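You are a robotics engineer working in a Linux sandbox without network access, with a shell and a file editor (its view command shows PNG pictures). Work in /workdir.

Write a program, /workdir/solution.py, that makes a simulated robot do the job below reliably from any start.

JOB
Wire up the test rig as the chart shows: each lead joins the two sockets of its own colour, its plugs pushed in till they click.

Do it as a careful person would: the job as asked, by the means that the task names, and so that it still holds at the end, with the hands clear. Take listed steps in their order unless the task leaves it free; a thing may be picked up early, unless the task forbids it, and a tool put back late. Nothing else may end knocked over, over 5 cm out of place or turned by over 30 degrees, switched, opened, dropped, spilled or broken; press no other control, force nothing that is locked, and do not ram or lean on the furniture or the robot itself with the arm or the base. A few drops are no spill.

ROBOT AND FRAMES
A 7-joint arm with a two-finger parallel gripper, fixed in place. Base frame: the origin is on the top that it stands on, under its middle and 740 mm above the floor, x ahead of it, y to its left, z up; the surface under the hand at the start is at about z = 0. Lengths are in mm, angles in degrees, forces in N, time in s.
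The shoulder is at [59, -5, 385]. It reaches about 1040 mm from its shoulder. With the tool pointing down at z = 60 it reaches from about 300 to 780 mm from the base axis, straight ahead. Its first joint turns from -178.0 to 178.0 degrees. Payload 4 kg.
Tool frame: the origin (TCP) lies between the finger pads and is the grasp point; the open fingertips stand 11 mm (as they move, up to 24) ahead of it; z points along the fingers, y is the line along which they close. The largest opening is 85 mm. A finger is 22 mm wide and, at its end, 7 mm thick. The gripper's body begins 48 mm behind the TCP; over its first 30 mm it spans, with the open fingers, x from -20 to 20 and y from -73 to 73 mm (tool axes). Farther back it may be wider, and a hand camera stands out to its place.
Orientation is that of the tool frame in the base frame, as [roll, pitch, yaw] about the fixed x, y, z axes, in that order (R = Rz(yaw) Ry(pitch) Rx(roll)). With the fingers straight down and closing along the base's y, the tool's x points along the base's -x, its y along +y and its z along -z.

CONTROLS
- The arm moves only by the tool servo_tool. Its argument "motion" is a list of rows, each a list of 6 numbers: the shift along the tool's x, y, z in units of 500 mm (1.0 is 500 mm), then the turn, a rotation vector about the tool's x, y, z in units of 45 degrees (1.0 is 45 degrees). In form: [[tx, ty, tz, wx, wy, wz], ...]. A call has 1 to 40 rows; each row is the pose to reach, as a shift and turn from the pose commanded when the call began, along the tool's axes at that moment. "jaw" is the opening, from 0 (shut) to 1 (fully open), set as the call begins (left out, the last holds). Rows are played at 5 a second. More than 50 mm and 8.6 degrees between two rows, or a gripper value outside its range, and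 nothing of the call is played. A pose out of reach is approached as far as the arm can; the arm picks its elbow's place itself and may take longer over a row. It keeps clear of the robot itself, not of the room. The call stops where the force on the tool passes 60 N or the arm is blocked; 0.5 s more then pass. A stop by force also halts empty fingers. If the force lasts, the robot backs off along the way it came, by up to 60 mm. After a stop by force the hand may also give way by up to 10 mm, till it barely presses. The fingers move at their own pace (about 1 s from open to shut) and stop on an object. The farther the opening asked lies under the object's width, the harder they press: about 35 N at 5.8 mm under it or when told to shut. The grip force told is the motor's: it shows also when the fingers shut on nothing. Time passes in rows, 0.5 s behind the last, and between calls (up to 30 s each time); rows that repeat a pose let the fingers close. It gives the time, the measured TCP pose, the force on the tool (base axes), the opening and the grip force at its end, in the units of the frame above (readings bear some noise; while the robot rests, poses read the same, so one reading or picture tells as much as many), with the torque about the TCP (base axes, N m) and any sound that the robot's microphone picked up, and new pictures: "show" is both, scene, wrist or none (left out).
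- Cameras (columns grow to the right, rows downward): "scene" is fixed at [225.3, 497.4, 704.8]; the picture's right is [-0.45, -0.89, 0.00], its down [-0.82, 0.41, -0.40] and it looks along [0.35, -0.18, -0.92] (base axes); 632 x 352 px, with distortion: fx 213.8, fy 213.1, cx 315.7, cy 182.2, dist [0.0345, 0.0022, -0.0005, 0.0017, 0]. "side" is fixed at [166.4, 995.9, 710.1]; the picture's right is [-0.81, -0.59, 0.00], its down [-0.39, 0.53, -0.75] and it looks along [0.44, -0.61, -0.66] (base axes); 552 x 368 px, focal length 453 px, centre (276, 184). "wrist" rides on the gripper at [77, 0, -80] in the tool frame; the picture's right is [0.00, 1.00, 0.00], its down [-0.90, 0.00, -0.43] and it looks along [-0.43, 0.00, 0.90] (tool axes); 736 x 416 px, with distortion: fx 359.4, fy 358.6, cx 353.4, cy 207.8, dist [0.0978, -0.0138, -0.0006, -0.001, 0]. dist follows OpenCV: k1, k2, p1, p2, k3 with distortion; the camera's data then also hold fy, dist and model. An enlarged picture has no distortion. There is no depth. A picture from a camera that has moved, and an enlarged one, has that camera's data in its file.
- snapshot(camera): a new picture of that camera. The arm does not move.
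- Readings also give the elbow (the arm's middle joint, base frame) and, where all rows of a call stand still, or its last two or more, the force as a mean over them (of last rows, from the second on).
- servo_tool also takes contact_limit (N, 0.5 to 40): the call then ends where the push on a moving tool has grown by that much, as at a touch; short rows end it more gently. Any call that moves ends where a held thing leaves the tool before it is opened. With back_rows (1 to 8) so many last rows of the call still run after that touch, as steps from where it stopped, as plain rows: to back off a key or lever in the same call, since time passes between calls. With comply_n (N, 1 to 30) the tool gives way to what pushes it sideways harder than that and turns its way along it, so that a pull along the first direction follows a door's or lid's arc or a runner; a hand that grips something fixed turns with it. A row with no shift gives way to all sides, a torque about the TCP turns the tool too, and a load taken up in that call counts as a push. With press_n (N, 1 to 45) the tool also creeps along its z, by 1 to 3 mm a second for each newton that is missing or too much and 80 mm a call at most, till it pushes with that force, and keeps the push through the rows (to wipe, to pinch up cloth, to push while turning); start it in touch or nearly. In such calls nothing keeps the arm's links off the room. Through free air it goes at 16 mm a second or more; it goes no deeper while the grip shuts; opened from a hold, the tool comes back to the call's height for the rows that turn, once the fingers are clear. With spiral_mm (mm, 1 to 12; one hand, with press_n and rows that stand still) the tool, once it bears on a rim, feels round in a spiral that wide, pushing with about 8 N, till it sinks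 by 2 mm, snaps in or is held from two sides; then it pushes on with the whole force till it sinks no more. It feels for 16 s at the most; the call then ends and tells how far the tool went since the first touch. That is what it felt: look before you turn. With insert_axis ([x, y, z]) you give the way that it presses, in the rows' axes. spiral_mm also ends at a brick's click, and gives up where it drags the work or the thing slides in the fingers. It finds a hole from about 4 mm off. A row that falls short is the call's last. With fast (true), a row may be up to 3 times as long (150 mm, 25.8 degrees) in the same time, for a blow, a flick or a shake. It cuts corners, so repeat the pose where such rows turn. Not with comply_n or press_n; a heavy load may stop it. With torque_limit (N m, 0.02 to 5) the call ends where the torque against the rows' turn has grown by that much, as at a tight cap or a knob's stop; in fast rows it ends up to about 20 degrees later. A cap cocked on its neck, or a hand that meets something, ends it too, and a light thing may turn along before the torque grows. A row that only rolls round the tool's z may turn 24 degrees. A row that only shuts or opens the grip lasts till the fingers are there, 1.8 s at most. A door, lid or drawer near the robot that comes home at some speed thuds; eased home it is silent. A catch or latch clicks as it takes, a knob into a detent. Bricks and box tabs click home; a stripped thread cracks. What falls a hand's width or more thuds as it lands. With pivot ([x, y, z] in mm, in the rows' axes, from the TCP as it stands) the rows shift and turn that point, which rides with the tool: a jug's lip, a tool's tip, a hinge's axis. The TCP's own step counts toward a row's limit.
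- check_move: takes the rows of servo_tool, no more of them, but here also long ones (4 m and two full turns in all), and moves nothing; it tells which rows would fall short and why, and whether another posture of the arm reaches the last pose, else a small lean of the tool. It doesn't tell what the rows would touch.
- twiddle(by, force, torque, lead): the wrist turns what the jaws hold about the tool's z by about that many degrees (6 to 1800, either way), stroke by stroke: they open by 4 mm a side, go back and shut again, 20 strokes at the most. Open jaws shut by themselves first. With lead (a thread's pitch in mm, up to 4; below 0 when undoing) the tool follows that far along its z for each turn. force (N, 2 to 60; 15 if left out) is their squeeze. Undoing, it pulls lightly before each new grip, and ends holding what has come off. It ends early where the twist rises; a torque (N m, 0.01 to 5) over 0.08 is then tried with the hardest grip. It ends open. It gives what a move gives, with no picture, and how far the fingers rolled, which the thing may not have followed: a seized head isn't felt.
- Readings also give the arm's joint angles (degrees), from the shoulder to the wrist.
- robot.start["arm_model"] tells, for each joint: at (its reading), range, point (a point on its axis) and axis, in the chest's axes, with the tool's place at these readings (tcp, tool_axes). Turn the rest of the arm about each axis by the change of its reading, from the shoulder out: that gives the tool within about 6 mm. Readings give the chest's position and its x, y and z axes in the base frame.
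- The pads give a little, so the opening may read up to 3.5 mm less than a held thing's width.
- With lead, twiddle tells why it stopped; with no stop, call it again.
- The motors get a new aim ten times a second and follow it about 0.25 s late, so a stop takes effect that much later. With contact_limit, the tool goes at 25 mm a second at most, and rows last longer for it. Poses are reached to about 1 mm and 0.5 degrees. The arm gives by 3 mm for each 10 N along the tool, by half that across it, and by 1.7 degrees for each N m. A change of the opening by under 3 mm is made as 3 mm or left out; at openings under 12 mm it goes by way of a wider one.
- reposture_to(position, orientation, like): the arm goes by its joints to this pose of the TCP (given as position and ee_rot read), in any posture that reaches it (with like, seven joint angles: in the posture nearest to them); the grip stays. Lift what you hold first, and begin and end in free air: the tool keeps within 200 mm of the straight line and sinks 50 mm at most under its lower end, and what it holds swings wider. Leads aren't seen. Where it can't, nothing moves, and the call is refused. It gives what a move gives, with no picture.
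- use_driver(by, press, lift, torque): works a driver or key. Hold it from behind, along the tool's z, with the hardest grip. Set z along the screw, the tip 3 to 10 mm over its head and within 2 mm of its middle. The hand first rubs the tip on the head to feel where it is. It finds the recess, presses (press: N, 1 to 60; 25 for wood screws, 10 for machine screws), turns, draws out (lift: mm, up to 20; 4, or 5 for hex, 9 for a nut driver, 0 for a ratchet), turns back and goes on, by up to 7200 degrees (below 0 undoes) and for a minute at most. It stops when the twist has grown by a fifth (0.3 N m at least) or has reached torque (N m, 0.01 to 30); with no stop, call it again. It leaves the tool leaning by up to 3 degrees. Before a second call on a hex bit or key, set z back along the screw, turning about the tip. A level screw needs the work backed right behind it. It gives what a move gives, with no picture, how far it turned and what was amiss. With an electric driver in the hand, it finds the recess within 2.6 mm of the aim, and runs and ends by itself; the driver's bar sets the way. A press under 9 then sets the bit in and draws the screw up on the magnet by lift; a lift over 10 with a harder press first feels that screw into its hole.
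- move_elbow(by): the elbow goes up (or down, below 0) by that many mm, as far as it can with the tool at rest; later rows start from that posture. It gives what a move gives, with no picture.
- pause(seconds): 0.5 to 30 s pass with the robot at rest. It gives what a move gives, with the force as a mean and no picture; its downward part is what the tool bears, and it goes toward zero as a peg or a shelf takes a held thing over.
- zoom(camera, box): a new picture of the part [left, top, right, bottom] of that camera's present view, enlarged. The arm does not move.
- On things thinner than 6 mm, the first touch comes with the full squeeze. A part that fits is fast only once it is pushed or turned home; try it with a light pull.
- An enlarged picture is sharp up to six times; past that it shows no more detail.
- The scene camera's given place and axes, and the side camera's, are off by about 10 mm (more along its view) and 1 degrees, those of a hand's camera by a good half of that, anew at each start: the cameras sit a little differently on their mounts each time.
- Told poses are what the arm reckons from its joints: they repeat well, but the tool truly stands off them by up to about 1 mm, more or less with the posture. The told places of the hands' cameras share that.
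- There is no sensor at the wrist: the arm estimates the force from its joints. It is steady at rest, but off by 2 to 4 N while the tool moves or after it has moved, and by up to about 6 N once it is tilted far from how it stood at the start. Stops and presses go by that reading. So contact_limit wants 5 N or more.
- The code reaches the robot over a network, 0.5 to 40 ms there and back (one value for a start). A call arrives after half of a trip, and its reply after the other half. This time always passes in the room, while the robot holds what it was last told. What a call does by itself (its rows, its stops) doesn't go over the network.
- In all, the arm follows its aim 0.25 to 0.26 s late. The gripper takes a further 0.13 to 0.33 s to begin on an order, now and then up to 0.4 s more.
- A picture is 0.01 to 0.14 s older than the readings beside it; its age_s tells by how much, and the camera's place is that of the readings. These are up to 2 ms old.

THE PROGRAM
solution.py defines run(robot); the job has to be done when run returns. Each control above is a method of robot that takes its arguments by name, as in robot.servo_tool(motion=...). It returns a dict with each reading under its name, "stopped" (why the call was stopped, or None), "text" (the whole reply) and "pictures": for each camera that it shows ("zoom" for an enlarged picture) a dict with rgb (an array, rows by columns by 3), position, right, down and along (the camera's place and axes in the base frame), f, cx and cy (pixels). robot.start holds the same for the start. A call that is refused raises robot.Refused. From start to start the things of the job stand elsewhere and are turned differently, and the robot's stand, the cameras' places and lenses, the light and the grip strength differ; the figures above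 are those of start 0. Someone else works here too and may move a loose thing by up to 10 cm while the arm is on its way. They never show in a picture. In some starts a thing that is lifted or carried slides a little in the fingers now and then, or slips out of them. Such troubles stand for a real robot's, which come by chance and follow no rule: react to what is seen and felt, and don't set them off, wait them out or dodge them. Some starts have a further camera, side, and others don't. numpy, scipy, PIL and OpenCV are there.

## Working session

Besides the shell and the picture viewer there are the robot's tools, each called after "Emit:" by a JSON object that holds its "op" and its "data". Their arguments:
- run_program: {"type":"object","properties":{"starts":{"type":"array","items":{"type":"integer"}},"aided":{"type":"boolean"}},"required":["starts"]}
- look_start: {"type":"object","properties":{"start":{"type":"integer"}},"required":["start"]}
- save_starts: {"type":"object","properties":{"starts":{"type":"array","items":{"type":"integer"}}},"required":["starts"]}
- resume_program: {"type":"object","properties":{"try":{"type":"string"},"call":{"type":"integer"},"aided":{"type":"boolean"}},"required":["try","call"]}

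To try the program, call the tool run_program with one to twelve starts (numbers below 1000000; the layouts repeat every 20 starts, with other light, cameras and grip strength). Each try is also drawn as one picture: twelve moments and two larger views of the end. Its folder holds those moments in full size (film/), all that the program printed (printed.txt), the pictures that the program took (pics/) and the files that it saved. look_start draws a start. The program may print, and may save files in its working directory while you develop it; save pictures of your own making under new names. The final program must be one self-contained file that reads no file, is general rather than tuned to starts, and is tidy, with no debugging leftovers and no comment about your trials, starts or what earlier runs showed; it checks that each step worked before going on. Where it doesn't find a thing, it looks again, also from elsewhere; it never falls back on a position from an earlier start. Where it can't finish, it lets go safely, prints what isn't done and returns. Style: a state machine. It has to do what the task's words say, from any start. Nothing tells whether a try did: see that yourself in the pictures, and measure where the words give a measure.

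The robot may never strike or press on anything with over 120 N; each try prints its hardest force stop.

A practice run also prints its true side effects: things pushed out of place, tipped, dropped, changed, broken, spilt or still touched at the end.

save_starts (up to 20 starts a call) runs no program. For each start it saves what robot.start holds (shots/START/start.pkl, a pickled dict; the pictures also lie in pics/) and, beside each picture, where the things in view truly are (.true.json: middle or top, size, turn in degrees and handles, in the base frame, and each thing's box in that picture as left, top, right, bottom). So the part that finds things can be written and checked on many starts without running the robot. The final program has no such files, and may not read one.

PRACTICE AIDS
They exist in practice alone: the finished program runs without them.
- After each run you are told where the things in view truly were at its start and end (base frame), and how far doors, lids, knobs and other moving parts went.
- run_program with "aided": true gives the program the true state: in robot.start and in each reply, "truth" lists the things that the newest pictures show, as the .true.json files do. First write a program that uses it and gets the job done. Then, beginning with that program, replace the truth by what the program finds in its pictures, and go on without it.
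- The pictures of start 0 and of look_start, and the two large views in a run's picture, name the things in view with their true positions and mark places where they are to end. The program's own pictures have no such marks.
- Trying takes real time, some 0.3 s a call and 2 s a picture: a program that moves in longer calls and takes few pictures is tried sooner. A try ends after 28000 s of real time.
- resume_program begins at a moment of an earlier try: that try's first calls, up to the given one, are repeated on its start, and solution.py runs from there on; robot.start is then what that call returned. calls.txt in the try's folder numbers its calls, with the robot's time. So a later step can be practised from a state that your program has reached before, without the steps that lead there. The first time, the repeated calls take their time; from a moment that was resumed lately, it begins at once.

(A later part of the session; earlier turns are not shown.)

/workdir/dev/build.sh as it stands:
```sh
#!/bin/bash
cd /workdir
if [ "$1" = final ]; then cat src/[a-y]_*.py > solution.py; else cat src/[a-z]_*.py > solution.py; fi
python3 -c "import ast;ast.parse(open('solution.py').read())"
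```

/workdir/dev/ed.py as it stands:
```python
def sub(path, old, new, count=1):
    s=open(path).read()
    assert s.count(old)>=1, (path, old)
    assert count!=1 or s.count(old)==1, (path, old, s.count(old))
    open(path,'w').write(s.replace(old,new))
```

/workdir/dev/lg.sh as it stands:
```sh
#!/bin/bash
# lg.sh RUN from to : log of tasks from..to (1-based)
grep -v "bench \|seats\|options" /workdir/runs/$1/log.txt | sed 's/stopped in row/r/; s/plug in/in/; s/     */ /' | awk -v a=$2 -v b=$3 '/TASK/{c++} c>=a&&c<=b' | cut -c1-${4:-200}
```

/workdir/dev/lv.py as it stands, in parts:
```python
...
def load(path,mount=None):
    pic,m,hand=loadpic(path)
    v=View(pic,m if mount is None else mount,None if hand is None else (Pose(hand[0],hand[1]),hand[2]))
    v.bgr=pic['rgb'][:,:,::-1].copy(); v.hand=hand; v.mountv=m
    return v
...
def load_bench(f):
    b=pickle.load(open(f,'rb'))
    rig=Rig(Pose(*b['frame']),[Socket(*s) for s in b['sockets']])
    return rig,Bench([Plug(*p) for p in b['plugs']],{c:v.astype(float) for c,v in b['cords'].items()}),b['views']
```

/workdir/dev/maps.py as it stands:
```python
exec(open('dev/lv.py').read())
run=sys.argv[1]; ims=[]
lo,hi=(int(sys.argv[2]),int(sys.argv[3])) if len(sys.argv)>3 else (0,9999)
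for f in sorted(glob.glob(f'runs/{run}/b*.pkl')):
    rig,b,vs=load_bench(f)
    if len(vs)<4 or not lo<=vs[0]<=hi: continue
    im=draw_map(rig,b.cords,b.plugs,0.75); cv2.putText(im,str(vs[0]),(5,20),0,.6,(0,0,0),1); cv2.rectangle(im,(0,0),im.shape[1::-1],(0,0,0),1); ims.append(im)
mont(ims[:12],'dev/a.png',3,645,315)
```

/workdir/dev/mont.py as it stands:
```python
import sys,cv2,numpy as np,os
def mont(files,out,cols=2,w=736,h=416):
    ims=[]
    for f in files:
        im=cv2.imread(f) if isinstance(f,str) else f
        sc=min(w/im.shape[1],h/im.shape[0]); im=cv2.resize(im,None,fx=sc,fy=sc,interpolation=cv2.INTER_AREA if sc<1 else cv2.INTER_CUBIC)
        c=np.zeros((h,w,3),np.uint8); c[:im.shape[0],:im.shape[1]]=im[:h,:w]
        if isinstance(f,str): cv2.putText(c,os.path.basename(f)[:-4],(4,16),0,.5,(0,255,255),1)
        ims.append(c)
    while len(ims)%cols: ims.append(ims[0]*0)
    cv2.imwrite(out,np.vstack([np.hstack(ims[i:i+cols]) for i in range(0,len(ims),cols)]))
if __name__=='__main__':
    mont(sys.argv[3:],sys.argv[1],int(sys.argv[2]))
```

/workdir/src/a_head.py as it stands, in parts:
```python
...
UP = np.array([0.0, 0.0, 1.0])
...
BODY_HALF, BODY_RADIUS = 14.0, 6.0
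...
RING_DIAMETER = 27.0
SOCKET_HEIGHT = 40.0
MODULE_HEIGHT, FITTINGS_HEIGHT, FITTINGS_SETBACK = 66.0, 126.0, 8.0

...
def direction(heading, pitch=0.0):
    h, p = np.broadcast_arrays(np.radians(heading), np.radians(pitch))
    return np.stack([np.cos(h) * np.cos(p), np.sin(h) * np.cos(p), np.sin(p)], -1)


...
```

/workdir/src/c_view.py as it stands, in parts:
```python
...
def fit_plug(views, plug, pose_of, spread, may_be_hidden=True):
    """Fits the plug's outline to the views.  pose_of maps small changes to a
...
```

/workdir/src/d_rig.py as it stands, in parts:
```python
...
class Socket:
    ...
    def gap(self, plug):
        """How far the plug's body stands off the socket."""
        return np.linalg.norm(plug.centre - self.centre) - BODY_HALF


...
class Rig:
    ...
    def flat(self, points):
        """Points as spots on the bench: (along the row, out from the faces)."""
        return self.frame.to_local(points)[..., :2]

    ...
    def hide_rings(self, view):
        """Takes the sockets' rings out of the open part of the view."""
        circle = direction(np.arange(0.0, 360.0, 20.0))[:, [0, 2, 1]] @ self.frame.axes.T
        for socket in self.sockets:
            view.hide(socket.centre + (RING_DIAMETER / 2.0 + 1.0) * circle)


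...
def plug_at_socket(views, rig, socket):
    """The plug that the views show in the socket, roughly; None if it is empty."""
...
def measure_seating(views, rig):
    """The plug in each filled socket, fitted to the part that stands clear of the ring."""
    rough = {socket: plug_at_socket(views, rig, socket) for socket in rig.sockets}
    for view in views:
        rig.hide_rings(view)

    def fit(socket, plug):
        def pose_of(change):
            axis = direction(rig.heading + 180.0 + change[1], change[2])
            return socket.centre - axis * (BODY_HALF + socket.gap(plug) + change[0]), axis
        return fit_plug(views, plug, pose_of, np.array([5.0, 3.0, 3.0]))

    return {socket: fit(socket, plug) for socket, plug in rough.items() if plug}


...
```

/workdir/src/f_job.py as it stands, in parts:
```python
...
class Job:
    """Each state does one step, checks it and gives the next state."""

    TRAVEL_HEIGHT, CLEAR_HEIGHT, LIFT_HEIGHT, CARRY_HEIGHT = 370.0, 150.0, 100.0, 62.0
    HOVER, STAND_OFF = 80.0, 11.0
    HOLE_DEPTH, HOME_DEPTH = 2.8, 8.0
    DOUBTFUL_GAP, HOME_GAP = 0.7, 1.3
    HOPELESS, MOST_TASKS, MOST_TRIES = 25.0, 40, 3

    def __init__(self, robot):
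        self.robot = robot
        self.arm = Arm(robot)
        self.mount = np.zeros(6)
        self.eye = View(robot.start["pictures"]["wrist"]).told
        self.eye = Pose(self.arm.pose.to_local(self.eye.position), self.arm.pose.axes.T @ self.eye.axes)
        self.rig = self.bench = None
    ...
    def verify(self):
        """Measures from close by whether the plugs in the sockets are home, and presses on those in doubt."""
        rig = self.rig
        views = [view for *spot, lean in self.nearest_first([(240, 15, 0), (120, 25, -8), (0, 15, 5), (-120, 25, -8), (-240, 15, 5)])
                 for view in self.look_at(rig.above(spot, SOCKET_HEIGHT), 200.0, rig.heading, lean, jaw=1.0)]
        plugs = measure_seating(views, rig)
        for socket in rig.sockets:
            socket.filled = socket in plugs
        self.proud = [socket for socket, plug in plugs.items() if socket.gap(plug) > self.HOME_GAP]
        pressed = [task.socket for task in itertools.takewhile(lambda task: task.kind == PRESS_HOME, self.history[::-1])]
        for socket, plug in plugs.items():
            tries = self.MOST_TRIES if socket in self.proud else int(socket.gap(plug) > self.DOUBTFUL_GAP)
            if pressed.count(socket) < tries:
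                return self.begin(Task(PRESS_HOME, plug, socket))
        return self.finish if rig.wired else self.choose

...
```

```bash
cd /workdir && grep "calibrate\|measure_seating\|press home" runs/020_start20/log.txt | cut -c1-260; grep "calibrate\|measure_seating" runs/020_start23/log.txt | cut -c1-260;  dev/lg.sh 020_start20 5 5 200; dev/lg.sh 020_start20 13 13 200; python3 dev/maps.py 020_start20 0 130
```

```text
     calibrate mount [ 3.3  0.3 -1.6  0.5  0.3 -0.3] at [469.5 298.2   0. ] 89.99 r[65.8  0.  39.9] r[160.   -0.   39.8] y[-66.4   0.   40. ] g[-22.3   0.   40.1] b[21.8  0.1 40. ] b[260.2  -0.1  39.9] y[-160.3    0.    40.1] g[-260.2   -0.1   40.2]
     measure_seating [177, 178, 179, 180, 181] r66:1.0/-1 r160:1.0/-1 y-66:0.5/-1 g-22:0.8/-1 b22:0.9/-2 b260:0.8/0 y-160:0.4/-1 g-260:0.5/0
     measure_seating [182, 183, 184] r66:0.7/-0 r160:1.6/-2 y-66:0.4/1 g-22:1.0/-1 b22:0.8/-2 b260:0.6/1 y-160:-0.2/5
     plan_grip red[65.8 14.8 40. ] h0 p-0 sc0.00 press home -> 66 cost 0.00 held [-5.  -0.  19.3] lean -1 roll -0 ERR [-0.7 -0.   0. ] h-180 p-0
     measure_seating [189, 190, 191, 192, 193] r66:1.0/-2 r160:1.2/-2 y-66:0.5/-1 g-22:0.9/-1 b22:0.8/-2 b260:0.9/0 y-160:0.3/-1 g-260:0.3/1
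     measure_seating [194, 195, 196] r66:0.5/-0 r160:0.3/1 y-66:-0.4/5 g-22:-0.2/1 b22:0.3/-1 b260:0.8/1
     plan_grip red[159.8  14.3  39.7] h1 p1 sc0.00 press home -> 160 cost 0.00 held [-5.   0.  19.3] lean -1 roll 0 ERR [-0.7 -0.5 -0.3] h-179 p1
     measure_seating [201, 202, 203, 204, 205] r66:1.0/-2 r160:1.4/-4 y-66:0.2/-1 g-22:0.8/-2 b22:0.9/-3 b260:1.9/-4 y-160:0.2/-0 g-260:-0.2/2
     measure_seating [206, 207, 208] r66:0.6/1 r160:0.3/1 y-66:-0.2/6 g-22:-0.0/2 b22:0.3/-0 b260:0.6/3
     plan_grip red[160.   14.3  39.7] h0 p1 sc0.00 press home -> 160 cost 0.00 held [-5.  -0.  19.3] lean -1 roll 0 ERR [-0.5 -0.5 -0.3] h-180 p2
     measure_seating [213, 214, 215, 216, 217] r66:0.8/-2 r160:1.2/-4 y-66:0.4/-1 g-22:0.6/-0 b22:0.7/-2 b260:1.3/-1 y-160:0.2/-1 g-260:0.2/1
     measure_seating [218, 219, 220] r66:-0.4/5 r160:0.7/-0 b22:-0.3/2 b260:0.3/1
     plan_grip blue[260.   14.2  39.6] h1 p1 sc0.00 press home -> 260 cost 0.62 held [-5.   0.  19.3] lean -1 roll 5 ERR [-0.5 -0.6 -0.4] h0 p1
     measure_seating [225, 226, 227, 228, 229] r66:1.2/-3 r160:1.4/-4 y-66:0.4/-2 g-22:1.1/-2 b22:1.2/-4 b260:1.1/-2 y-160:0.3/-1 g-260:0.4/1
     measure_seating [230, 231, 232] r66:0.5/-0 r160:0.5/-1 y-66:-0.0/5 g-22:0.1/1 b22:0.1/-0 b260:0.9/-1
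     plan_grip red[159.8  14.5  40.1] h1 p-1 sc0.00 press home -> 160 cost 0.00 held [-5.   0.  19.3] lean -1 roll 0 ERR [-0.6 -0.3  0.1] h-179 p-0
     measure_seating [237, 238, 239, 240, 241] r66:0.8/-1 r160:1.1/-3 y-66:0.4/-1 g-22:0.7/-1 b22:0.8/-2 b260:1.3/-2 y-160:0.2/-0 g-260:0.6/-1
     measure_seating [242, 243, 244] r66:1.1/-1 r160:0.9/-2 y-66:0.2/-0 g-22:0.8/-1 b22:0.6/-2 y-160:0.3/0 g-260:-0.1/4
     plan_grip green[-22.3  14.8  40.3] h0 p-1 sc0.00 press home -> -22 cost 0.00 held [-5.  -0.  19.3] lean -1 roll 0 ERR [-0.7  0.1  0.3] h-0 p-1
     measure_seating [249, 250, 251, 252, 253] r66:0.9/-2 r160:1.0/-2 y-66:0.5/-1 g-22:0.8/-1 b22:0.8/-2 b260:1.3/-2 y-160:0.3/-1 g-260:0.3/-0
     measure_seating [254, 255, 256] r66:0.1/1 r160:0.4/1 y-66:0.3/1 g-22:0.1/1 b22:0.1/1 b260:0.5/3 y-160:-0.7/5
     plan_grip blue[21.9 14.2 39.8] h-1 p1 sc0.00 press home -> 22 cost 0.00 held [-5.   0.  19.3] lean -1 roll 0 ERR [-0.6 -0.6 -0.2] h-1 p1
     measure_seating [261, 262, 263, 264, 265] r66:1.0/-1 r160:1.3/-2 y-66:0.3/-2 g-22:0.7/-1 b22:1.0/-3 b260:1.3/-2 y-160:0.3/-1 g-260:0.1/1
     calibrate mount [-0.9 -9.7  3.8  0.2 -0.6 -0. ] at [469.6 300.6   0. ] 90.05 r[66.1  0.  40. ] r[159.9  -0.1  40. ] y[-65.8   0.1  39.9] g[-21.9   0.1  40. ] b[22.1  0.1 40. ] b[259.9  -0.   40.2] y[-159.9   -0.1   39.7] g[-259.9   -0.1   39.9]
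     measure_seating [143, 144, 145, 146, 147] r66:0.5/-1 r160:0.4/0 y-66:0.7/-4 g-22:0.1/-0 b22:0.2/-1 b260:0.8/-1 y-160:-0.0/-0 g-260:0.0/1
     measure_seating [148, 149, 150] r66:-0.2/3 r160:-0.1/6 y-66:0.1/-2 g-22:0.4/0 b22:-0.1/-0 y-160:-0.5/1 g-260:-0.4/2
     measure_seating [155, 156, 157, 158, 159] r66:0.1/0 r160:0.2/1 y-66:0.1/-2 g-22:-0.2/1 b22:-0.2/0 b260:0.4/1 y-160:-0.1/-1 g-260:0.2/-1
 TASK red[157.3  45.1   6.4] h15 p1 sc1.00 lay in spot [ 30. 150.] -> 160
 plan_grip red[157.3  45.3   6.4] h14 p1 sc0.99 lay in spot [ 30. 150.] -> 160 cost 0.00 held [-5.  -0.  19.3] lean -1 roll 0 ERR [-0.2 -1.5 -0.6] h-179 p-4
 plan_grip red[157.1  45.4   6.4] h14 p1 sc0.98 lay in spot [ 30. 150.] -> 160 cost 0.00 held [-5.   0.  19.3] lean -1 roll 0 ERR [-0.4 -1.4 -0.6] h-179 p-4
 fit_held_plug v53 [-4.8 -0.  19.6] p-1.3 -> [-5.8 -0.2 19.6] p-6.3 sc1.00 TRUE [-3.7  0.2 18.2] p-3
[lay_down] call 163 t=271.4 v53 cpu 23
[look_over] call 167 t=277.8 v53 cpu 23
 TASK blue[134.7 185.9   6.4] h28 p1 sc1.00 lay in spot [105. 105.] -> 260
 plan_grip blue[135.  185.4   6.4] h28 p1 sc0.95 lay in spot [105. 105.] -> 260 cost 4.50 held [-5.   0.  21.8] lean -1 roll 10 ERR [-0.5 -0.4  0.4] h180 p0
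 plan_grip blue[134.6 185.3   6.4] h28 p1 sc0.99 lay in spot [105. 105.] -> 260 cost 4.48 held [-5.   0.  21.8] lean -1 roll 10 ERR [-0.9 -0.5  0.4] h180 p0
 fit_held_plug v125 [-5.2 -0.  23. ] p-1.4 -> [-5.2 -0.  23. ] p-1.7 sc1.00 TRUE [-4.  -0.5 23.6] p2
[lay_down] call 408 t=711.5 v125 cpu 59
[look_over] call 412 t=718.5 v125 cpu 59
```

View /workdir/dev/a.png

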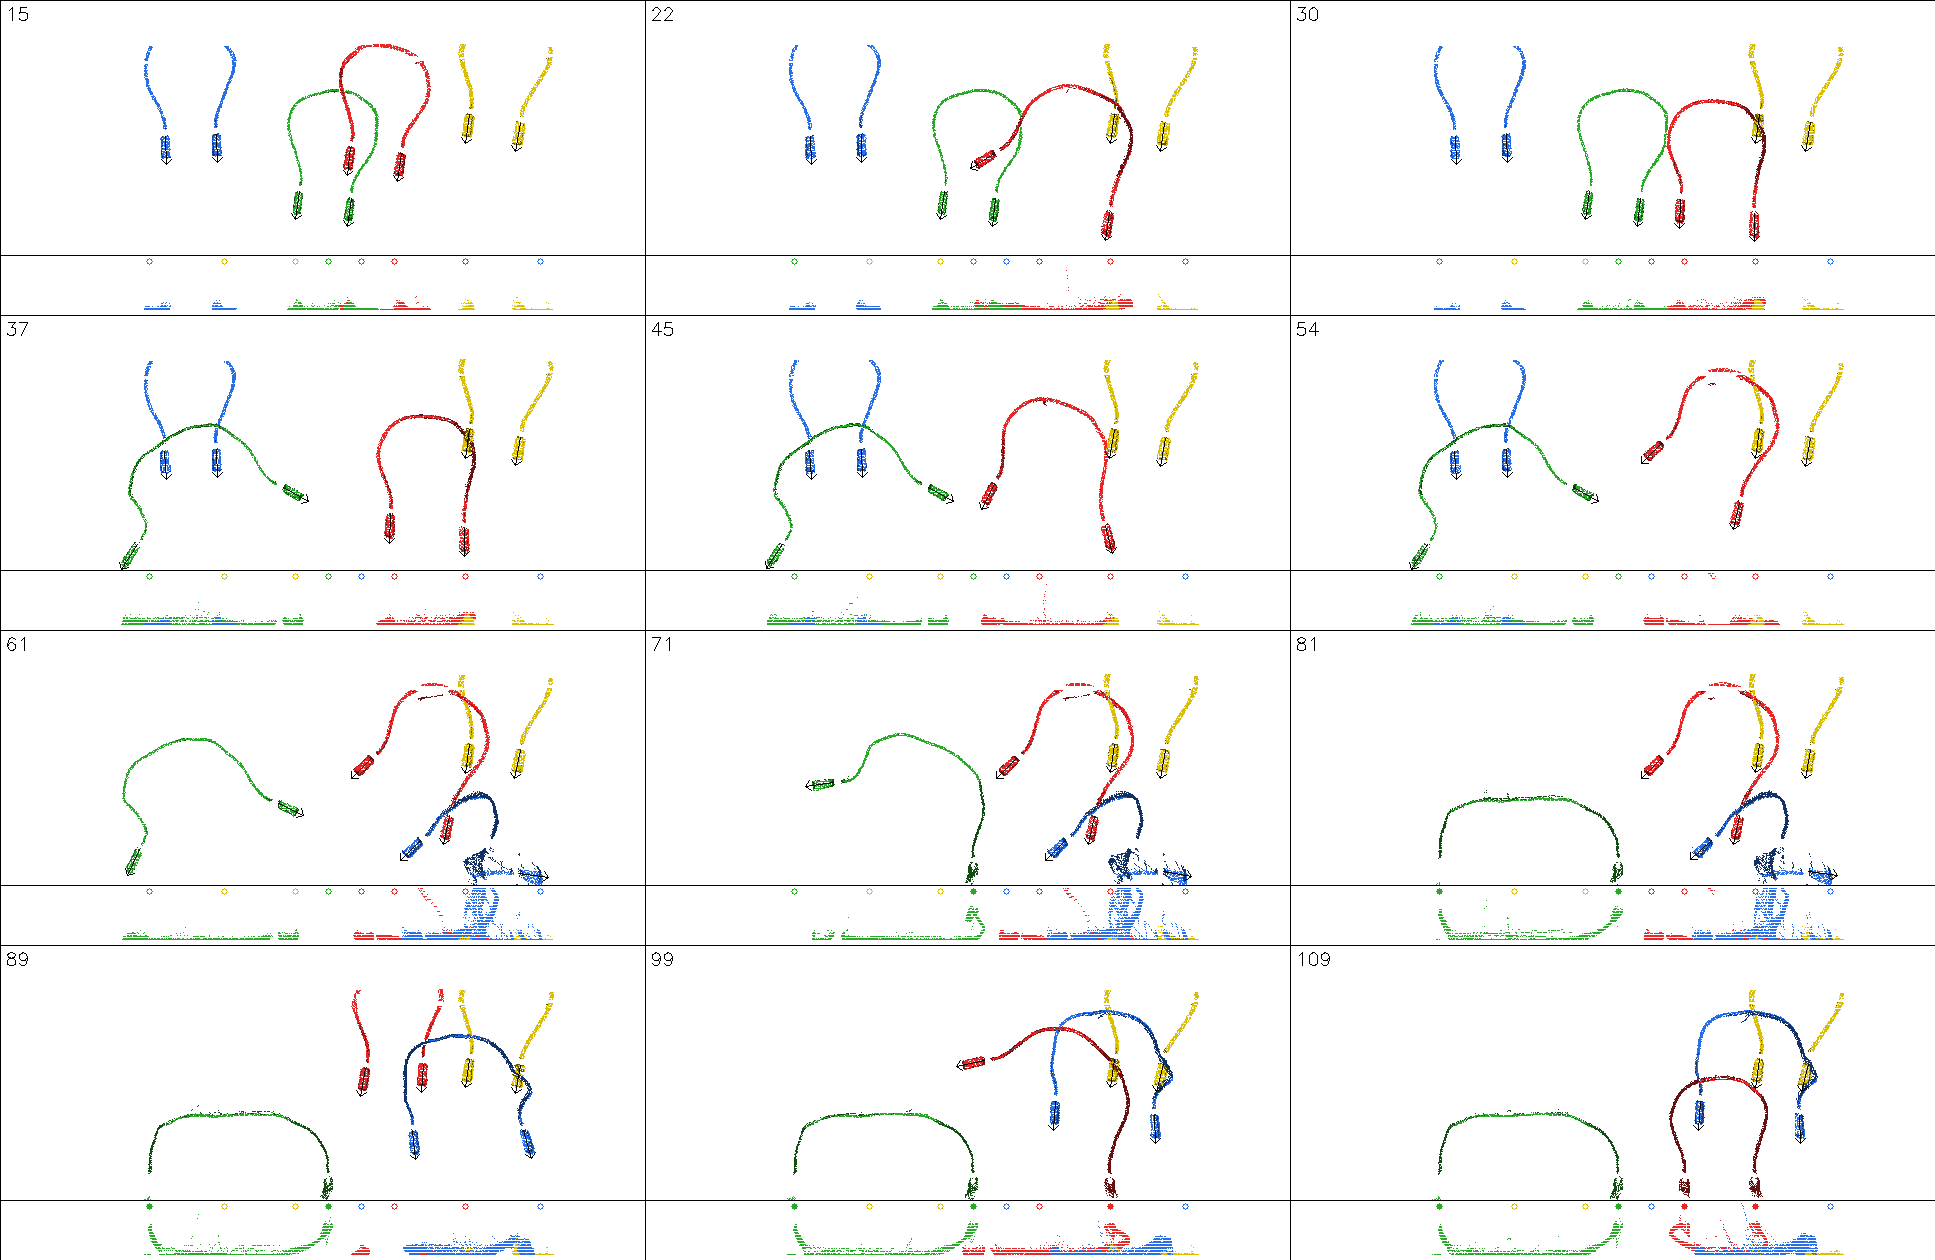

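```bash
cd /workdir && cat > dev/seat.py <<'EOF'
exec(open('dev/lv.py').read())
for run in sys.argv[1:]:
    print(run)
    for f in sorted(glob.glob(f'runs/{run}/b*.pkl')):
        rig,b,vs=load_bench(f)
        if len(vs)<4: continue
        if not any(s.filled for s in rig.sockets): continue
        views=[load(f'runs/{run}/v{n:03d}.pkl') for n in vs]
        t=time.time(); P=measure_seating(views,rig)
        print(f'{vs[0]:4d}',' '.join(f'{s.gap(P[s]):5.2f}/{P[s].pitch:2.0f}' if s in P else '    -   ' for s in sorted(rig.sockets,key=rig.along)),f'{time.time()-t:.1f}s')
EOF
python3 dev/seat.py 019_start35 020_start20 019_start27
```

```text
019_start35
  34  4.50/ 0     -        -        -        -        -        -        -    0.1s
  44 -2.81/ 7     -        -    -1.17/ 3     -        -        -        -    0.1s
  54  5.00/-0 -1.90/ 8     -    -1.09/ 4     -        -        -        -    0.1s
  64  5.00/ 0 -2.09/ 8  2.22/ 0 -0.65/ 2     -        -        -        -    0.1s
  74  5.00/-0 -1.64/ 8  1.55/ 0 -1.18/ 3     -        -    -1.15/ 1     -    0.2s
  84  5.00/ 0 -1.73/ 7  2.41/ 0 -1.36/ 4     -    -0.22/ 0 -1.22/ 2     -    0.2s
  93 -2.46/ 7 -1.87/ 8  2.11/-0 -1.04/ 4     -    -0.38/ 1 -2.80/ 8     -    0.2s
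 103 -2.32/ 7 -1.64/ 8  2.22/-0 -1.02/ 3     -    -0.05/ 1 -0.44/ 0 -0.07/ 0 0.2s
 113 -2.80/ 8 -1.70/ 8  1.98/ 0 -0.85/ 4 -0.26/-2 -0.20/ 0 -1.34/ 2 -0.28/ 0 0.2s
020_start20
  71     -        -        -    -0.42/ 1     -        -        -        -    0.1s
  81  5.50/ 0     -        -    -0.44/ 2     -        -        -        -    0.1s
  89  5.00/ 0     -        -    -1.25/ 4     -        -        -        -    0.1s
  99  4.50/ 0     -        -    -1.02/ 3     -        -    -0.92/ 2     -    0.1s
 109  5.00/-0     -        -     0.13/-1     -     0.30/-0  0.15/-1     -    0.1s
 117  4.50/ 0     -        -    -1.06/ 4     -     0.39/-1 -0.01/-1     -    0.2s
 126  4.74/-0     -        -    -1.14/ 4     -     0.28/ 0 -0.94/ 2     -    0.2s
 133  5.00/ 0     -        -    -0.96/ 3     -     0.79/-1 -0.84/ 3     -    0.2s
 143  5.50/ 0     -     1.30/ 0 -0.55/ 2     -     1.15/-1 -0.49/ 2     -    0.2s
 153  5.00/-0  1.06/-0  2.31/ 0 -1.10/ 3     -     0.60/-2 -0.25/ 0     -    0.2s
 163  5.50/ 0  1.06/ 0  2.31/ 0 -1.09/ 3  0.32/-2  0.92/-1 -0.50/ 1     -    0.2s
 173  4.50/ 0  0.52/ 0  2.09/ 0 -1.05/ 3  0.31/-3  0.75/-2  0.24/-1  0.85/ 0 0.2s
 185  3.99/ 0  0.76/ 0  2.09/ 0 -0.59/ 2  0.45/-4  0.90/-2 -0.18/ 0  1.28/ 0 0.2s
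 197  5.00/ 0 -2.98/ 7  2.12/ 0 -1.12/ 3  0.64/-4  1.07/-3  0.04/-0  0.81/ 0 0.2s
 209  4.32/ 0  0.79/-0  1.77/ 0 -0.60/ 2  0.44/-3  1.05/-2  0.14/-1  1.21/ 0 0.2s
 221  0.68/ 0  1.06/ 0  1.98/ 0 -1.21/ 4  0.73/-4  1.13/-3  0.51/-3  1.06/ 0 0.2s
 233  5.00/-0  1.08/ 0  2.31/ 0 -0.49/ 1  0.42/-3  0.70/-2 -0.63/ 1  0.91/ 0 0.2s
 245  4.50/-0  0.16/ 0  1.67/ 0  0.13/-0  0.05/-3  0.47/-2 -0.67/ 0  1.12/ 0 0.2s
 257  5.50/ 0  0.76/-0  1.06/ 0 -0.84/ 2  0.73/-4  1.12/-2  0.07/-1  0.57/-0 0.2s
019_start27
  25     -        -        -        -        -        -     0.83/ 0     -    0.1s
  35     -        -        -        -        -     0.16/-0  0.79/ 0     -    0.1s
  43     -        -        -        -        -     0.00/-1 -3.05/ 8     -    0.1s
  53     -        -        -        -    -3.07/ 8  0.89/-1 -2.70/ 8     -    0.1s
  63     -        -        -        -    -3.26/ 8  0.31/-1  0.84/-0  2.23/ 0 0.1s
  73  4.49/-0     -        -        -     0.58/-0  0.06/ 0  0.97/ 0  1.98/ 0 0.1s
  83  4.50/ 0     -        -    -0.13/ 0 -3.22/ 8  0.72/-2  0.87/ 0  2.18/-0 0.2s
  93  3.49/ 0     -    -1.66/ 5 -0.19/ 0  0.62/ 0  0.63/-2  0.41/ 0  1.74/ 0 0.2s
 102  4.50/ 0     -    -1.84/ 4 -0.71/ 1 -3.09/ 8  0.31/-1 -2.78/ 7  1.53/ 0 0.2s
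 111  1.52/-0     -    -2.23/ 5 -1.05/ 2  1.46/-0  0.03/-1  0.85/ 0  1.61/-0 0.2s
 120  5.00/ 0     -    -1.64/ 5 -0.55/ 1 -3.03/ 8  0.35/-1 -2.90/ 7  2.36/-0 0.2s
 129  4.50/ 0     -    -1.84/ 5 -0.33/ 1  0.54/ 0  0.59/-2 -2.59/ 7  1.55/ 0 0.2s
 139  3.99/ 0  0.26/ 0 -1.97/ 5 -0.54/ 0 -3.38/ 8 -0.12/-1 -3.01/ 7  1.63/ 0 0.2s
```

```bash
cd /workdir && cat > dev/seat2.py <<'EOF'
exec(open('dev/lv.py').read())
import re
np.set_printoptions(precision=1,suppress=True,linewidth=200)
def ms(views,rig,rough,spread,dz):
    def fit(socket, plug):
        def pose_of(change):
            axis = direction(rig.heading + 180.0 + change[1], change[2])
            return socket.centre - axis * (BODY_HALF + socket.gap(plug) + change[0])+UP*change[3]+rig.frame.axes[:,0]*change[4], axis
        p=fit_plug(views, plug, pose_of, np.array([*spread,*dz]))
        return rig.flat(p.centre)[1]-rig.flat(socket.centre)[1]-BODY_HALF
    return np.array([fit(s,p) for s,p in rough.items()])
V=[((5,3,3),(1e-3,1e-3)),((5,3,.3),(1e-3,1e-3)),((5,3,.1),(1e-3,1e-3)),((5,3,.3),(.3,.3)),((5,3,.3),(.1,.5)),((5,3,3),(.1,.5))]
R=[[] for _ in V]
for run in sorted(glob.glob('runs/01[3-9]*')+glob.glob('runs/020*')):
    L=re.findall(r'measure_seating \[(\d+, \d+, \d+, \d+, \d+)\] (.*)',open(run+'/log.txt').read())
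    if not L or len(L[-1][1].split())<8: continue
    rig=load_bench(sorted(glob.glob(run+'/b*.pkl'))[0])[0]
    views=[load(f'{run}/v{int(n):03d}.pkl') for n in L[-1][0].split(',')]
    rough={s:plug_at_socket(views,rig,s) for s in sorted(rig.sockets,key=rig.along)}
    for v in views: rig.hide_rings(v)
    out=[ms(views,rig,rough,*v) for v in V]
    for r,o in zip(R,out): r.append(o)
    if '35' in run or '20' in run[8:]: print(run,*out,sep='\n')
for v,r in zip(V,R):
    r=np.array(r); d=r-np.median(r,1,keepdims=True)
    print(v,'mean %.2f sd %.2f'%(r.mean(),r.std()),'rel sd %.2f'%d.std(),np.sort(d.ravel())[-6:],d.mean(0))
EOF
python3 dev/seat2.py
```

```text
runs/019_start35
[ 1.2 -0.3 -0.1  0.6  0.2  0.   0.3 -0. ]
[ 1.1 -0.2 -0.2  0.5 -0.1 -0.   0.3  0.1]
[ 1.  -0.2 -0.3  0.3 -0.4  0.   0.2  0.1]
[ 1.1 -0.2 -0.2  0.5 -0.1 -0.   0.3  0.1]
[ 1.1 -0.2 -0.2  0.5 -0.1  0.   0.3  0.1]
[ 1.2 -0.3 -0.2  0.5  0.1  0.   0.3 -0. ]
runs/020_start20
[0.1 0.3 0.3 0.7 0.9 1.  1.3 1.2]
[0.3 0.3 0.3 0.6 0.6 1.  1.1 0.8]
[0.4 0.2 0.1 0.5 0.3 0.9 0.8 0.7]
[0.3 0.3 0.3 0.6 0.7 0.9 1.1 1.1]
[0.3 0.3 0.3 0.6 0.7 1.  1.1 1. ]
[0.1 0.3 0.4 0.7 0.9 1.  1.3 1.2]
((5, 3, 3), (0.001, 0.001)) mean 0.18 sd 0.35 rel sd 0.30 [0.5 0.5 0.7 0.9 1.  1.1] [-0.2 -0.2 -0.1  0.1  0.   0.1  0.1  0. ]
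((5, 3, 0.3), (0.001, 0.001)) mean 0.16 sd 0.28 rel sd 0.23 [0.6 0.6 0.7 0.7 0.8 1. ] [ 0.1 -0.2 -0.1  0.1 -0.1  0.1  0.1  0.1]
((5, 3, 0.1), (0.001, 0.001)) mean 0.11 sd 0.29 rel sd 0.25 [0.7 0.8 0.8 0.8 0.9 0.9] [ 0.1 -0.2 -0.1  0.1 -0.2  0.1  0.1  0.2]
((5, 3, 0.3), (0.3, 0.3)) mean 0.16 sd 0.29 rel sd 0.24 [0.6 0.6 0.6 0.7 0.9 1.1] [ 0.1 -0.2 -0.1  0.1 -0.   0.1  0.1  0.2]
((5, 3, 0.3), (0.1, 0.5)) mean 0.16 sd 0.29 rel sd 0.23 [0.6 0.6 0.6 0.8 0.8 1. ] [ 0.1 -0.2 -0.1  0.1 -0.   0.1  0.1  0.1]
((5, 3, 3), (0.1, 0.5)) mean 0.14 sd 0.35 rel sd 0.29 [0.5 0.6 0.7 1.  1.  1.1] [-0.1 -0.2 -0.1  0.1  0.   0.1  0.1  0. ]
```

```bash
cd /workdir && python3 - <<'EOF'
exec(open('dev/ed.py').read())
sub('src/d_rig.py','''    """The plug in each filled socket, fitted to the part that stands clear of the ring."""''','''    """The plug in each filled socket, fitted to the part that stands clear of the ring.  A latched one is level."""''')
sub('src/d_rig.py','''        return fit_plug(views, plug, pose_of, np.array([5.0, 3.0, 3.0]))
''','''
        free = fit_plug(views, plug, pose_of, np.array([5.0, 3.0, 3.0]))
        return free if socket.gap(free) > LATCH_GAP else fit_plug(views, plug, pose_of, np.array([5.0, 3.0, 0.3]))
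''')
sub('src/a_head.py','''SOCKET_HEIGHT = 40.0
''','''SOCKET_HEIGHT, LATCH_GAP = 40.0, 2.0
''')
sub('src/f_job.py','''    DOUBTFUL_GAP, HOME_GAP = 0.7, 1.3
''','')
sub('src/f_job.py','''    HOLE_DEPTH, HOME_DEPTH = 2.8, 8.0
''','''    HOLE_DEPTH, HOME_DEPTH, GAP_SPREAD = 2.8, 8.0, 0.55
''')
sub('src/f_job.py','''        self.proud = [socket for socket, plug in plugs.items() if socket.gap(plug) > self.HOME_GAP]
''','''        gaps = {socket: socket.gap(plug) for socket, plug in plugs.items()}
        self.proud = [socket for socket in plugs if gaps[socket] > LATCH_GAP]
''')
sub('src/f_job.py','''            tries = self.MOST_TRIES if socket in self.proud else int(socket.gap(plug) > self.DOUBTFUL_GAP)
            if pressed.count(socket) < tries:
''','''            doubtful = gaps[socket] > min(np.median(list(gaps.values())), 0.7) + self.GAP_SPREAD
            if pressed.count(socket) < (self.MOST_TRIES if socket in self.proud else int(doubtful)):
''')
EOF
dev/build.sh
```

```text
(no output)
```

Emit:
{"op": "run_program", "data": {"starts": [22,24,25,26,28,30,31,36], "aided": true}}

```text
start 22: the program ran to its end; ended at 571 s after 352 calls; force stops 0; side effects: none; picture: runs/021_start22/film.png
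truly, at the start (base frame, mm): blue lead middle [281.0, 507.0, 4.0]; blue plug middle [292.0, 402.0, 7.0], turned 167.0 degrees; blue plug middle [223.0, 419.0, 6.0], turned 165.0 degrees; red lead middle [520.0, 471.0, 3.0]; red plug middle [560.0, 374.0, 6.0], turned -177.0 degrees; red plug middle [491.0, 370.0, 6.0], turned -177.0 degrees; yellow lead middle [685.0, 510.0, 3.0]; yellow plug middle [705.0, 407.0, 6.0], turned 171.0 degrees; yellow plug middle [636.0, 417.0, 6.0], turned 172.0 degrees; green lead middle [362.0, 449.0, 3.0]; green plug middle [399.0, 350.0, 6.0], turned -179.0 degrees; green plug middle [329.0, 348.0, 6.0], turned -179.0 degrees; wiring chart middle [386.0, 54.0, 133.0], turned -167.0 degrees
truly, at the end (base frame, mm): blue lead middle [607.0, 396.0, 23.0]; blue plug middle [730.0, 313.0, 40.0], turned -179.0 degrees; blue plug middle [492.0, 313.0, 40.0], turned 180.0 degrees; red lead middle [585.0, 409.0, 17.0]; red plug middle [630.0, 313.0, 40.0], turned -180.0 degrees; red plug middle [536.0, 313.0, 40.0], turned -180.0 degrees; yellow lead middle [356.0, 410.0, 19.0]; yellow plug middle [404.0, 313.0, 40.0], turned -180.0 degrees; yellow plug middle [310.0, 313.0, 40.0], turned 180.0 degrees; green lead middle [329.0, 394.0, 16.0]; green plug middle [448.0, 313.0, 40.0], turned -180.0 degrees; green plug middle [210.0, 313.0, 40.0], turned 180.0 degrees
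lo su, Bp, G1+, G2+, Y1+, Y2+, R1+, R2+, B1+, B2+ ov ve fi

start 24: the program ran to its end; ended at 549 s after 316 calls; force stops 0; side effects: none; picture: runs/021_start24/film.png
truly, at the start (base frame, mm): blue lead middle [187.0, 476.0, 3.0]; blue plug middle [161.0, 374.0, 6.0], turned 147.0 degrees; blue plug middle [103.0, 412.0, 6.0], turned 147.0 degrees; red lead middle [486.0, 492.0, 3.0]; red plug middle [485.0, 384.0, 6.0], turned 157.0 degrees; red plug middle [422.0, 411.0, 6.0], turned 157.0 degrees; yellow lead middle [609.0, 520.0, 2.0]; yellow plug middle [597.0, 416.0, 6.0], turned 154.0 degrees; yellow plug middle [534.0, 446.0, 6.0], turned 154.0 degrees; green lead middle [315.0, 462.0, 3.0]; green plug middle [353.0, 364.0, 6.0], turned -178.0 degrees; green plug middle [283.0, 362.0, 6.0], turned -178.0 degrees; scrap tray middle [-310.0, 439.0, 15.0], turned 180.0 degrees
truly, at the end (base frame, mm): blue lead middle [509.0, 396.0, 23.0]; blue plug middle [630.0, 313.0, 40.0], turned -180.0 degrees; blue plug middle [392.0, 313.0, 40.0], turned 180.0 degrees; red lead middle [483.0, 410.0, 17.0]; red plug middle [530.0, 313.0, 40.0], turned -180.0 degrees; red plug middle [436.0, 313.0, 40.0], turned 180.0 degrees; yellow lead middle [257.0, 410.0, 19.0]; yellow plug middle [304.0, 313.0, 40.0], turned -180.0 degrees; yellow plug middle [210.0, 313.0, 40.0], turned 180.0 degrees; green lead middle [229.0, 394.0, 16.0]; green plug middle [348.0, 313.0, 40.0], turned -180.0 degrees; green plug middle [110.0, 313.0, 40.0], turned 180.0 degrees; wiring chart middle [369.0, 96.0, 133.0], turned -180.0 degrees
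lo su, G1+, G2+, Y1+, Y2+, R1+, R2+, B1+, B2+ ov ve fi

start 25: the program ran to its end; ended at 535 s after 318 calls; force stops 0; side effects: none; picture: runs/021_start25/film.png
truly, at the start (base frame, mm): blue lead middle [117.0, 502.0, 3.0]; blue plug middle [162.0, 408.0, 6.0], turned -174.0 degrees; blue plug middle [93.0, 400.0, 6.0], turned -174.0 degrees; red lead middle [433.0, 509.0, 3.0]; red plug middle [454.0, 406.0, 6.0], turned 172.0 degrees; red plug middle [386.0, 415.0, 6.0], turned 172.0 degrees; yellow lead middle [585.0, 492.0, 3.0]; yellow plug middle [626.0, 395.0, 6.0], turned -176.0 degrees; yellow plug middle [557.0, 391.0, 6.0], turned -176.0 degrees; green lead middle [248.0, 447.0, 3.0]; green plug middle [282.0, 347.0, 6.0], turned 179.0 degrees; green plug middle [212.0, 348.0, 6.0], turned 179.0 degrees; wiring chart middle [403.0, 61.0, 133.0], turned -177.0 degrees
truly, at the end (base frame, mm): blue lead middle [508.0, 397.0, 23.0]; blue plug middle [630.0, 313.0, 40.0], turned -179.0 degrees; blue plug middle [392.0, 313.0, 40.0], turned 180.0 degrees; red lead middle [481.0, 409.0, 17.0]; red plug middle [530.0, 313.0, 40.0], turned -180.0 degrees; red plug middle [436.0, 313.0, 40.0], turned -180.0 degrees; yellow lead middle [258.0, 410.0, 19.0]; yellow plug middle [304.0, 313.0, 40.0], turned -180.0 degrees; yellow plug middle [210.0, 313.0, 40.0], turned 180.0 degrees; green lead middle [228.0, 394.0, 16.0]; green plug middle [348.0, 313.0, 40.0], turned -180.0 degrees; green plug middle [110.0, 313.0, 40.0], turned 180.0 degrees; wiring chart middle [403.0, 61.0, 133.0], turned -177.0 degrees
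lo su, G1+, G2+, Y1+, Y2+, R1+, R2+, B1+, B2+ ov ve fi

start 26: the program ran to its end; ended at 571 s after 343 calls; force stops 0; side effects: none; picture: runs/021_start26/film.png
truly, at the start (base frame, mm): blue lead middle [209.0, 514.0, 2.0]; blue plug middle [246.0, 416.0, 6.0], turned -178.0 degrees; blue plug middle [177.0, 414.0, 6.0], turned -178.0 degrees; red lead middle [492.0, 482.0, 3.0]; red plug middle [540.0, 387.0, 6.0], turned -172.0 degrees; red plug middle [471.0, 380.0, 6.0], turned -172.0 degrees; yellow lead middle [740.0, 454.0, 3.0]; yellow plug middle [746.0, 350.0, 6.0], turned 164.0 degrees; yellow plug middle [679.0, 369.0, 6.0], turned 164.0 degrees; green lead middle [392.0, 500.0, 4.0]; green plug middle [416.0, 400.0, 6.0], turned 179.0 degrees; green plug middle [360.0, 401.0, 6.0], turned 178.0 degrees; scrap tray middle [-210.0, 439.0, 15.0], turned 180.0 degrees
truly, at the end (base frame, mm): blue lead middle [607.0, 396.0, 23.0]; blue plug middle [730.0, 313.0, 40.0], turned -179.0 degrees; blue plug middle [492.0, 313.0, 40.0], turned 180.0 degrees; red lead middle [586.0, 409.0, 17.0]; red plug middle [630.0, 313.0, 40.0], turned -180.0 degrees; red plug middle [536.0, 313.0, 40.0], turned -180.0 degrees; yellow lead middle [355.0, 409.0, 19.0]; yellow plug middle [404.0, 313.0, 40.0], turned -180.0 degrees; yellow plug middle [310.0, 313.0, 40.0], turned -180.0 degrees; green lead middle [329.0, 394.0, 16.0]; green plug middle [448.0, 313.0, 40.0], turned -179.0 degrees; green plug middle [210.0, 313.0, 40.0], turned 180.0 degrees
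lo su, R1+, R2+, G1+, G2+, Y1+, Y2+, B1+, B2 L in la re, B2+ ov ve fi

start 28: the program ran to its end; ended at 659 s after 382 calls; force stops 0; side effects: none; picture: runs/021_start28/film.png
truly, at the start (base frame, mm): blue lead middle [234.0, 449.0, 3.0]; blue plug middle [304.0, 371.0, 6.0], turned -157.0 degrees; blue plug middle [240.0, 344.0, 6.0], turned -157.0 degrees; red lead middle [541.0, 450.0, 3.0]; red plug middle [584.0, 354.0, 6.0], turned -175.0 degrees; red plug middle [516.0, 349.0, 6.0], turned -176.0 degrees; yellow lead middle [632.0, 486.0, 4.0]; yellow plug middle [690.0, 397.0, 6.0], turned -163.0 degrees; yellow plug middle [623.0, 382.0, 7.0], turned -168.0 degrees; green lead middle [413.0, 468.0, 3.0]; green plug middle [426.0, 363.0, 6.0], turned 168.0 degrees; green plug middle [358.0, 378.0, 6.0], turned 168.0 degrees
truly, at the end (base frame, mm): blue lead middle [608.0, 396.0, 23.0]; blue plug middle [730.0, 313.0, 40.0], turned -179.0 degrees; blue plug middle [492.0, 313.0, 40.0], turned 179.0 degrees; red lead middle [588.0, 409.0, 16.0]; red plug middle [630.0, 313.0, 40.0], turned -180.0 degrees; red plug middle [536.0, 313.0, 40.0], turned -180.0 degrees; yellow lead middle [352.0, 410.0, 19.0]; yellow plug middle [404.0, 313.0, 40.0], turned -180.0 degrees; yellow plug middle [310.0, 313.0, 40.0], turned -180.0 degrees; green lead middle [328.0, 394.0, 16.0]; green plug middle [448.0, 313.0, 40.0], turned -180.0 degrees; green plug middle [210.0, 313.0, 40.0], turned 180.0 degrees; wiring chart middle [405.0, 38.0, 133.0], turned -174.0 degrees
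lo su, R1+, R2+, Bp, G1 H in al pr2 pu re, G2+, Y1+, Y2+, B1+, B2 L in al pr pu ba ca in la re, B2+ ov ve fi

start 30: the program ran to its end; ended at 574 s after 348 calls; force stops 0; side effects: none; picture: runs/021_start30/film.png
truly, at the start (base frame, mm): blue lead middle [289.0, 543.0, 1.0]; blue plug middle [290.0, 438.0, 6.0], turned 161.0 degrees; blue plug middle [225.0, 460.0, 6.0], turned 161.0 degrees; red lead middle [443.0, 461.0, 3.0]; red plug middle [531.0, 405.0, 6.0], turned -141.0 degrees; red plug middle [478.0, 361.0, 6.0], turned -142.0 degrees; yellow lead middle [669.0, 468.0, 3.0]; yellow plug middle [758.0, 412.0, 6.0], turned -142.0 degrees; yellow plug middle [704.0, 369.0, 6.0], turned -142.0 degrees; green lead middle [399.0, 455.0, 5.0]; green plug middle [419.0, 356.0, 7.0], turned 170.0 degrees; green plug middle [353.0, 359.0, 6.0], turned 175.0 degrees; wiring chart middle [432.0, 33.0, 133.0], turned 176.0 degrees
truly, at the end (base frame, mm): blue lead middle [607.0, 396.0, 23.0]; blue plug middle [730.0, 313.0, 40.0], turned -179.0 degrees; blue plug middle [492.0, 313.0, 40.0], turned 180.0 degrees; red lead middle [584.0, 409.0, 17.0]; red plug middle [630.0, 313.0, 40.0], turned -180.0 degrees; red plug middle [536.0, 313.0, 40.0], turned -180.0 degrees; yellow lead middle [356.0, 409.0, 20.0]; yellow plug middle [404.0, 313.0, 40.0], turned -180.0 degrees; yellow plug middle [310.0, 313.0, 40.0], turned 180.0 degrees; green lead middle [328.0, 394.0, 16.0]; green plug middle [448.0, 313.0, 40.0], turned -179.0 degrees; green plug middle [210.0, 313.0, 40.0], turned 180.0 degrees; wiring chart middle [432.0, 33.0, 133.0], turned 176.0 degrees
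lo su, G1+, G2+, R1+, R2+, Y1+, Y2+, B1+, B2 L in la re, B2+ ov ve fi

start 31: the program ran to its end; ended at 551 s after 327 calls; force stops 0; side effects: none; picture: runs/021_start31/film.png
truly, at the start (base frame, mm): blue lead middle [48.0, 456.0, 3.0]; blue plug middle [130.0, 391.0, 6.0], turned -148.0 degrees; blue plug middle [72.0, 354.0, 6.0], turned -148.0 degrees; red lead middle [420.0, 519.0, 2.0]; red plug middle [454.0, 420.0, 6.0], turned 180.0 degrees; red plug middle [385.0, 421.0, 6.0], turned 180.0 degrees; yellow lead middle [664.0, 486.0, 3.0]; yellow plug middle [674.0, 382.0, 6.0], turned 166.0 degrees; yellow plug middle [606.0, 398.0, 6.0], turned 166.0 degrees; green lead middle [261.0, 510.0, 3.0]; green plug middle [331.0, 432.0, 6.0], turned -158.0 degrees; green plug middle [267.0, 406.0, 6.0], turned -158.0 degrees; wiring chart middle [475.0, 73.0, 133.0], turned 175.0 degrees
truly, at the end (base frame, mm): blue lead middle [507.0, 396.0, 24.0]; blue plug middle [630.0, 313.0, 40.0], turned -180.0 degrees; blue plug middle [392.0, 313.0, 40.0], turned 180.0 degrees; red lead middle [486.0, 409.0, 17.0]; red plug middle [530.0, 313.0, 40.0], turned -180.0 degrees; red plug middle [436.0, 313.0, 40.0], turned 180.0 degrees; yellow lead middle [255.0, 410.0, 19.0]; yellow plug middle [304.0, 313.0, 40.0], turned -180.0 degrees; yellow plug middle [210.0, 313.0, 40.0], turned 180.0 degrees; green lead middle [229.0, 394.0, 16.0]; green plug middle [348.0, 313.0, 40.0], turned -180.0 degrees; green plug middle [110.0, 313.0, 40.0], turned 180.0 degrees; wiring chart middle [475.0, 73.0, 133.0], turned 175.0 degrees
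lo su, G1+, G2+, R1+, R2+, Y1+, Y2+, B1+, B2+ ov ve fi

start 36: the program ran to its end; ended at 525 s after 318 calls; force stops 0; side effects: none; picture: runs/021_start36/film.png
truly, at the start (base frame, mm): blue lead middle [177.0, 492.0, 3.0]; blue plug middle [219.0, 396.0, 6.0], turned -175.0 degrees; blue plug middle [150.0, 390.0, 6.0], turned -175.0 degrees; red lead middle [370.0, 498.0, 4.0]; red plug middle [436.0, 416.0, 6.0], turned -159.0 degrees; red plug middle [368.0, 390.0, 7.0], turned -163.0 degrees; yellow lead middle [638.0, 549.0, 1.0]; yellow plug middle [620.0, 445.0, 6.0], turned 151.0 degrees; yellow plug middle [561.0, 478.0, 6.0], turned 151.0 degrees; green lead middle [327.0, 500.0, 4.0]; green plug middle [326.0, 395.0, 6.0], turned 161.0 degrees; green plug middle [260.0, 418.0, 6.0], turned 160.0 degrees; wiring chart middle [466.0, 51.0, 133.0], turned 176.0 degrees
truly, at the end (base frame, mm): blue lead middle [507.0, 396.0, 22.0]; blue plug middle [630.0, 313.0, 40.0], turned -179.0 degrees; blue plug middle [392.0, 313.0, 40.0], turned 180.0 degrees; red lead middle [484.0, 409.0, 16.0]; red plug middle [530.0, 313.0, 40.0], turned -180.0 degrees; red plug middle [436.0, 313.0, 40.0], turned -180.0 degrees; yellow lead middle [255.0, 410.0, 19.0]; yellow plug middle [304.0, 313.0, 40.0], turned -180.0 degrees; yellow plug middle [210.0, 313.0, 40.0], turned 180.0 degrees; green lead middle [227.0, 393.0, 19.0]; green plug middle [110.0, 313.0, 40.0], turned 0.0 degrees; green plug middle [348.0, 313.0, 40.0], turned 0.0 degrees
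lo su, R1+, R2+, B1+, B2+, G1+, G2+, Y1+, Y2+ ov ve fi
```

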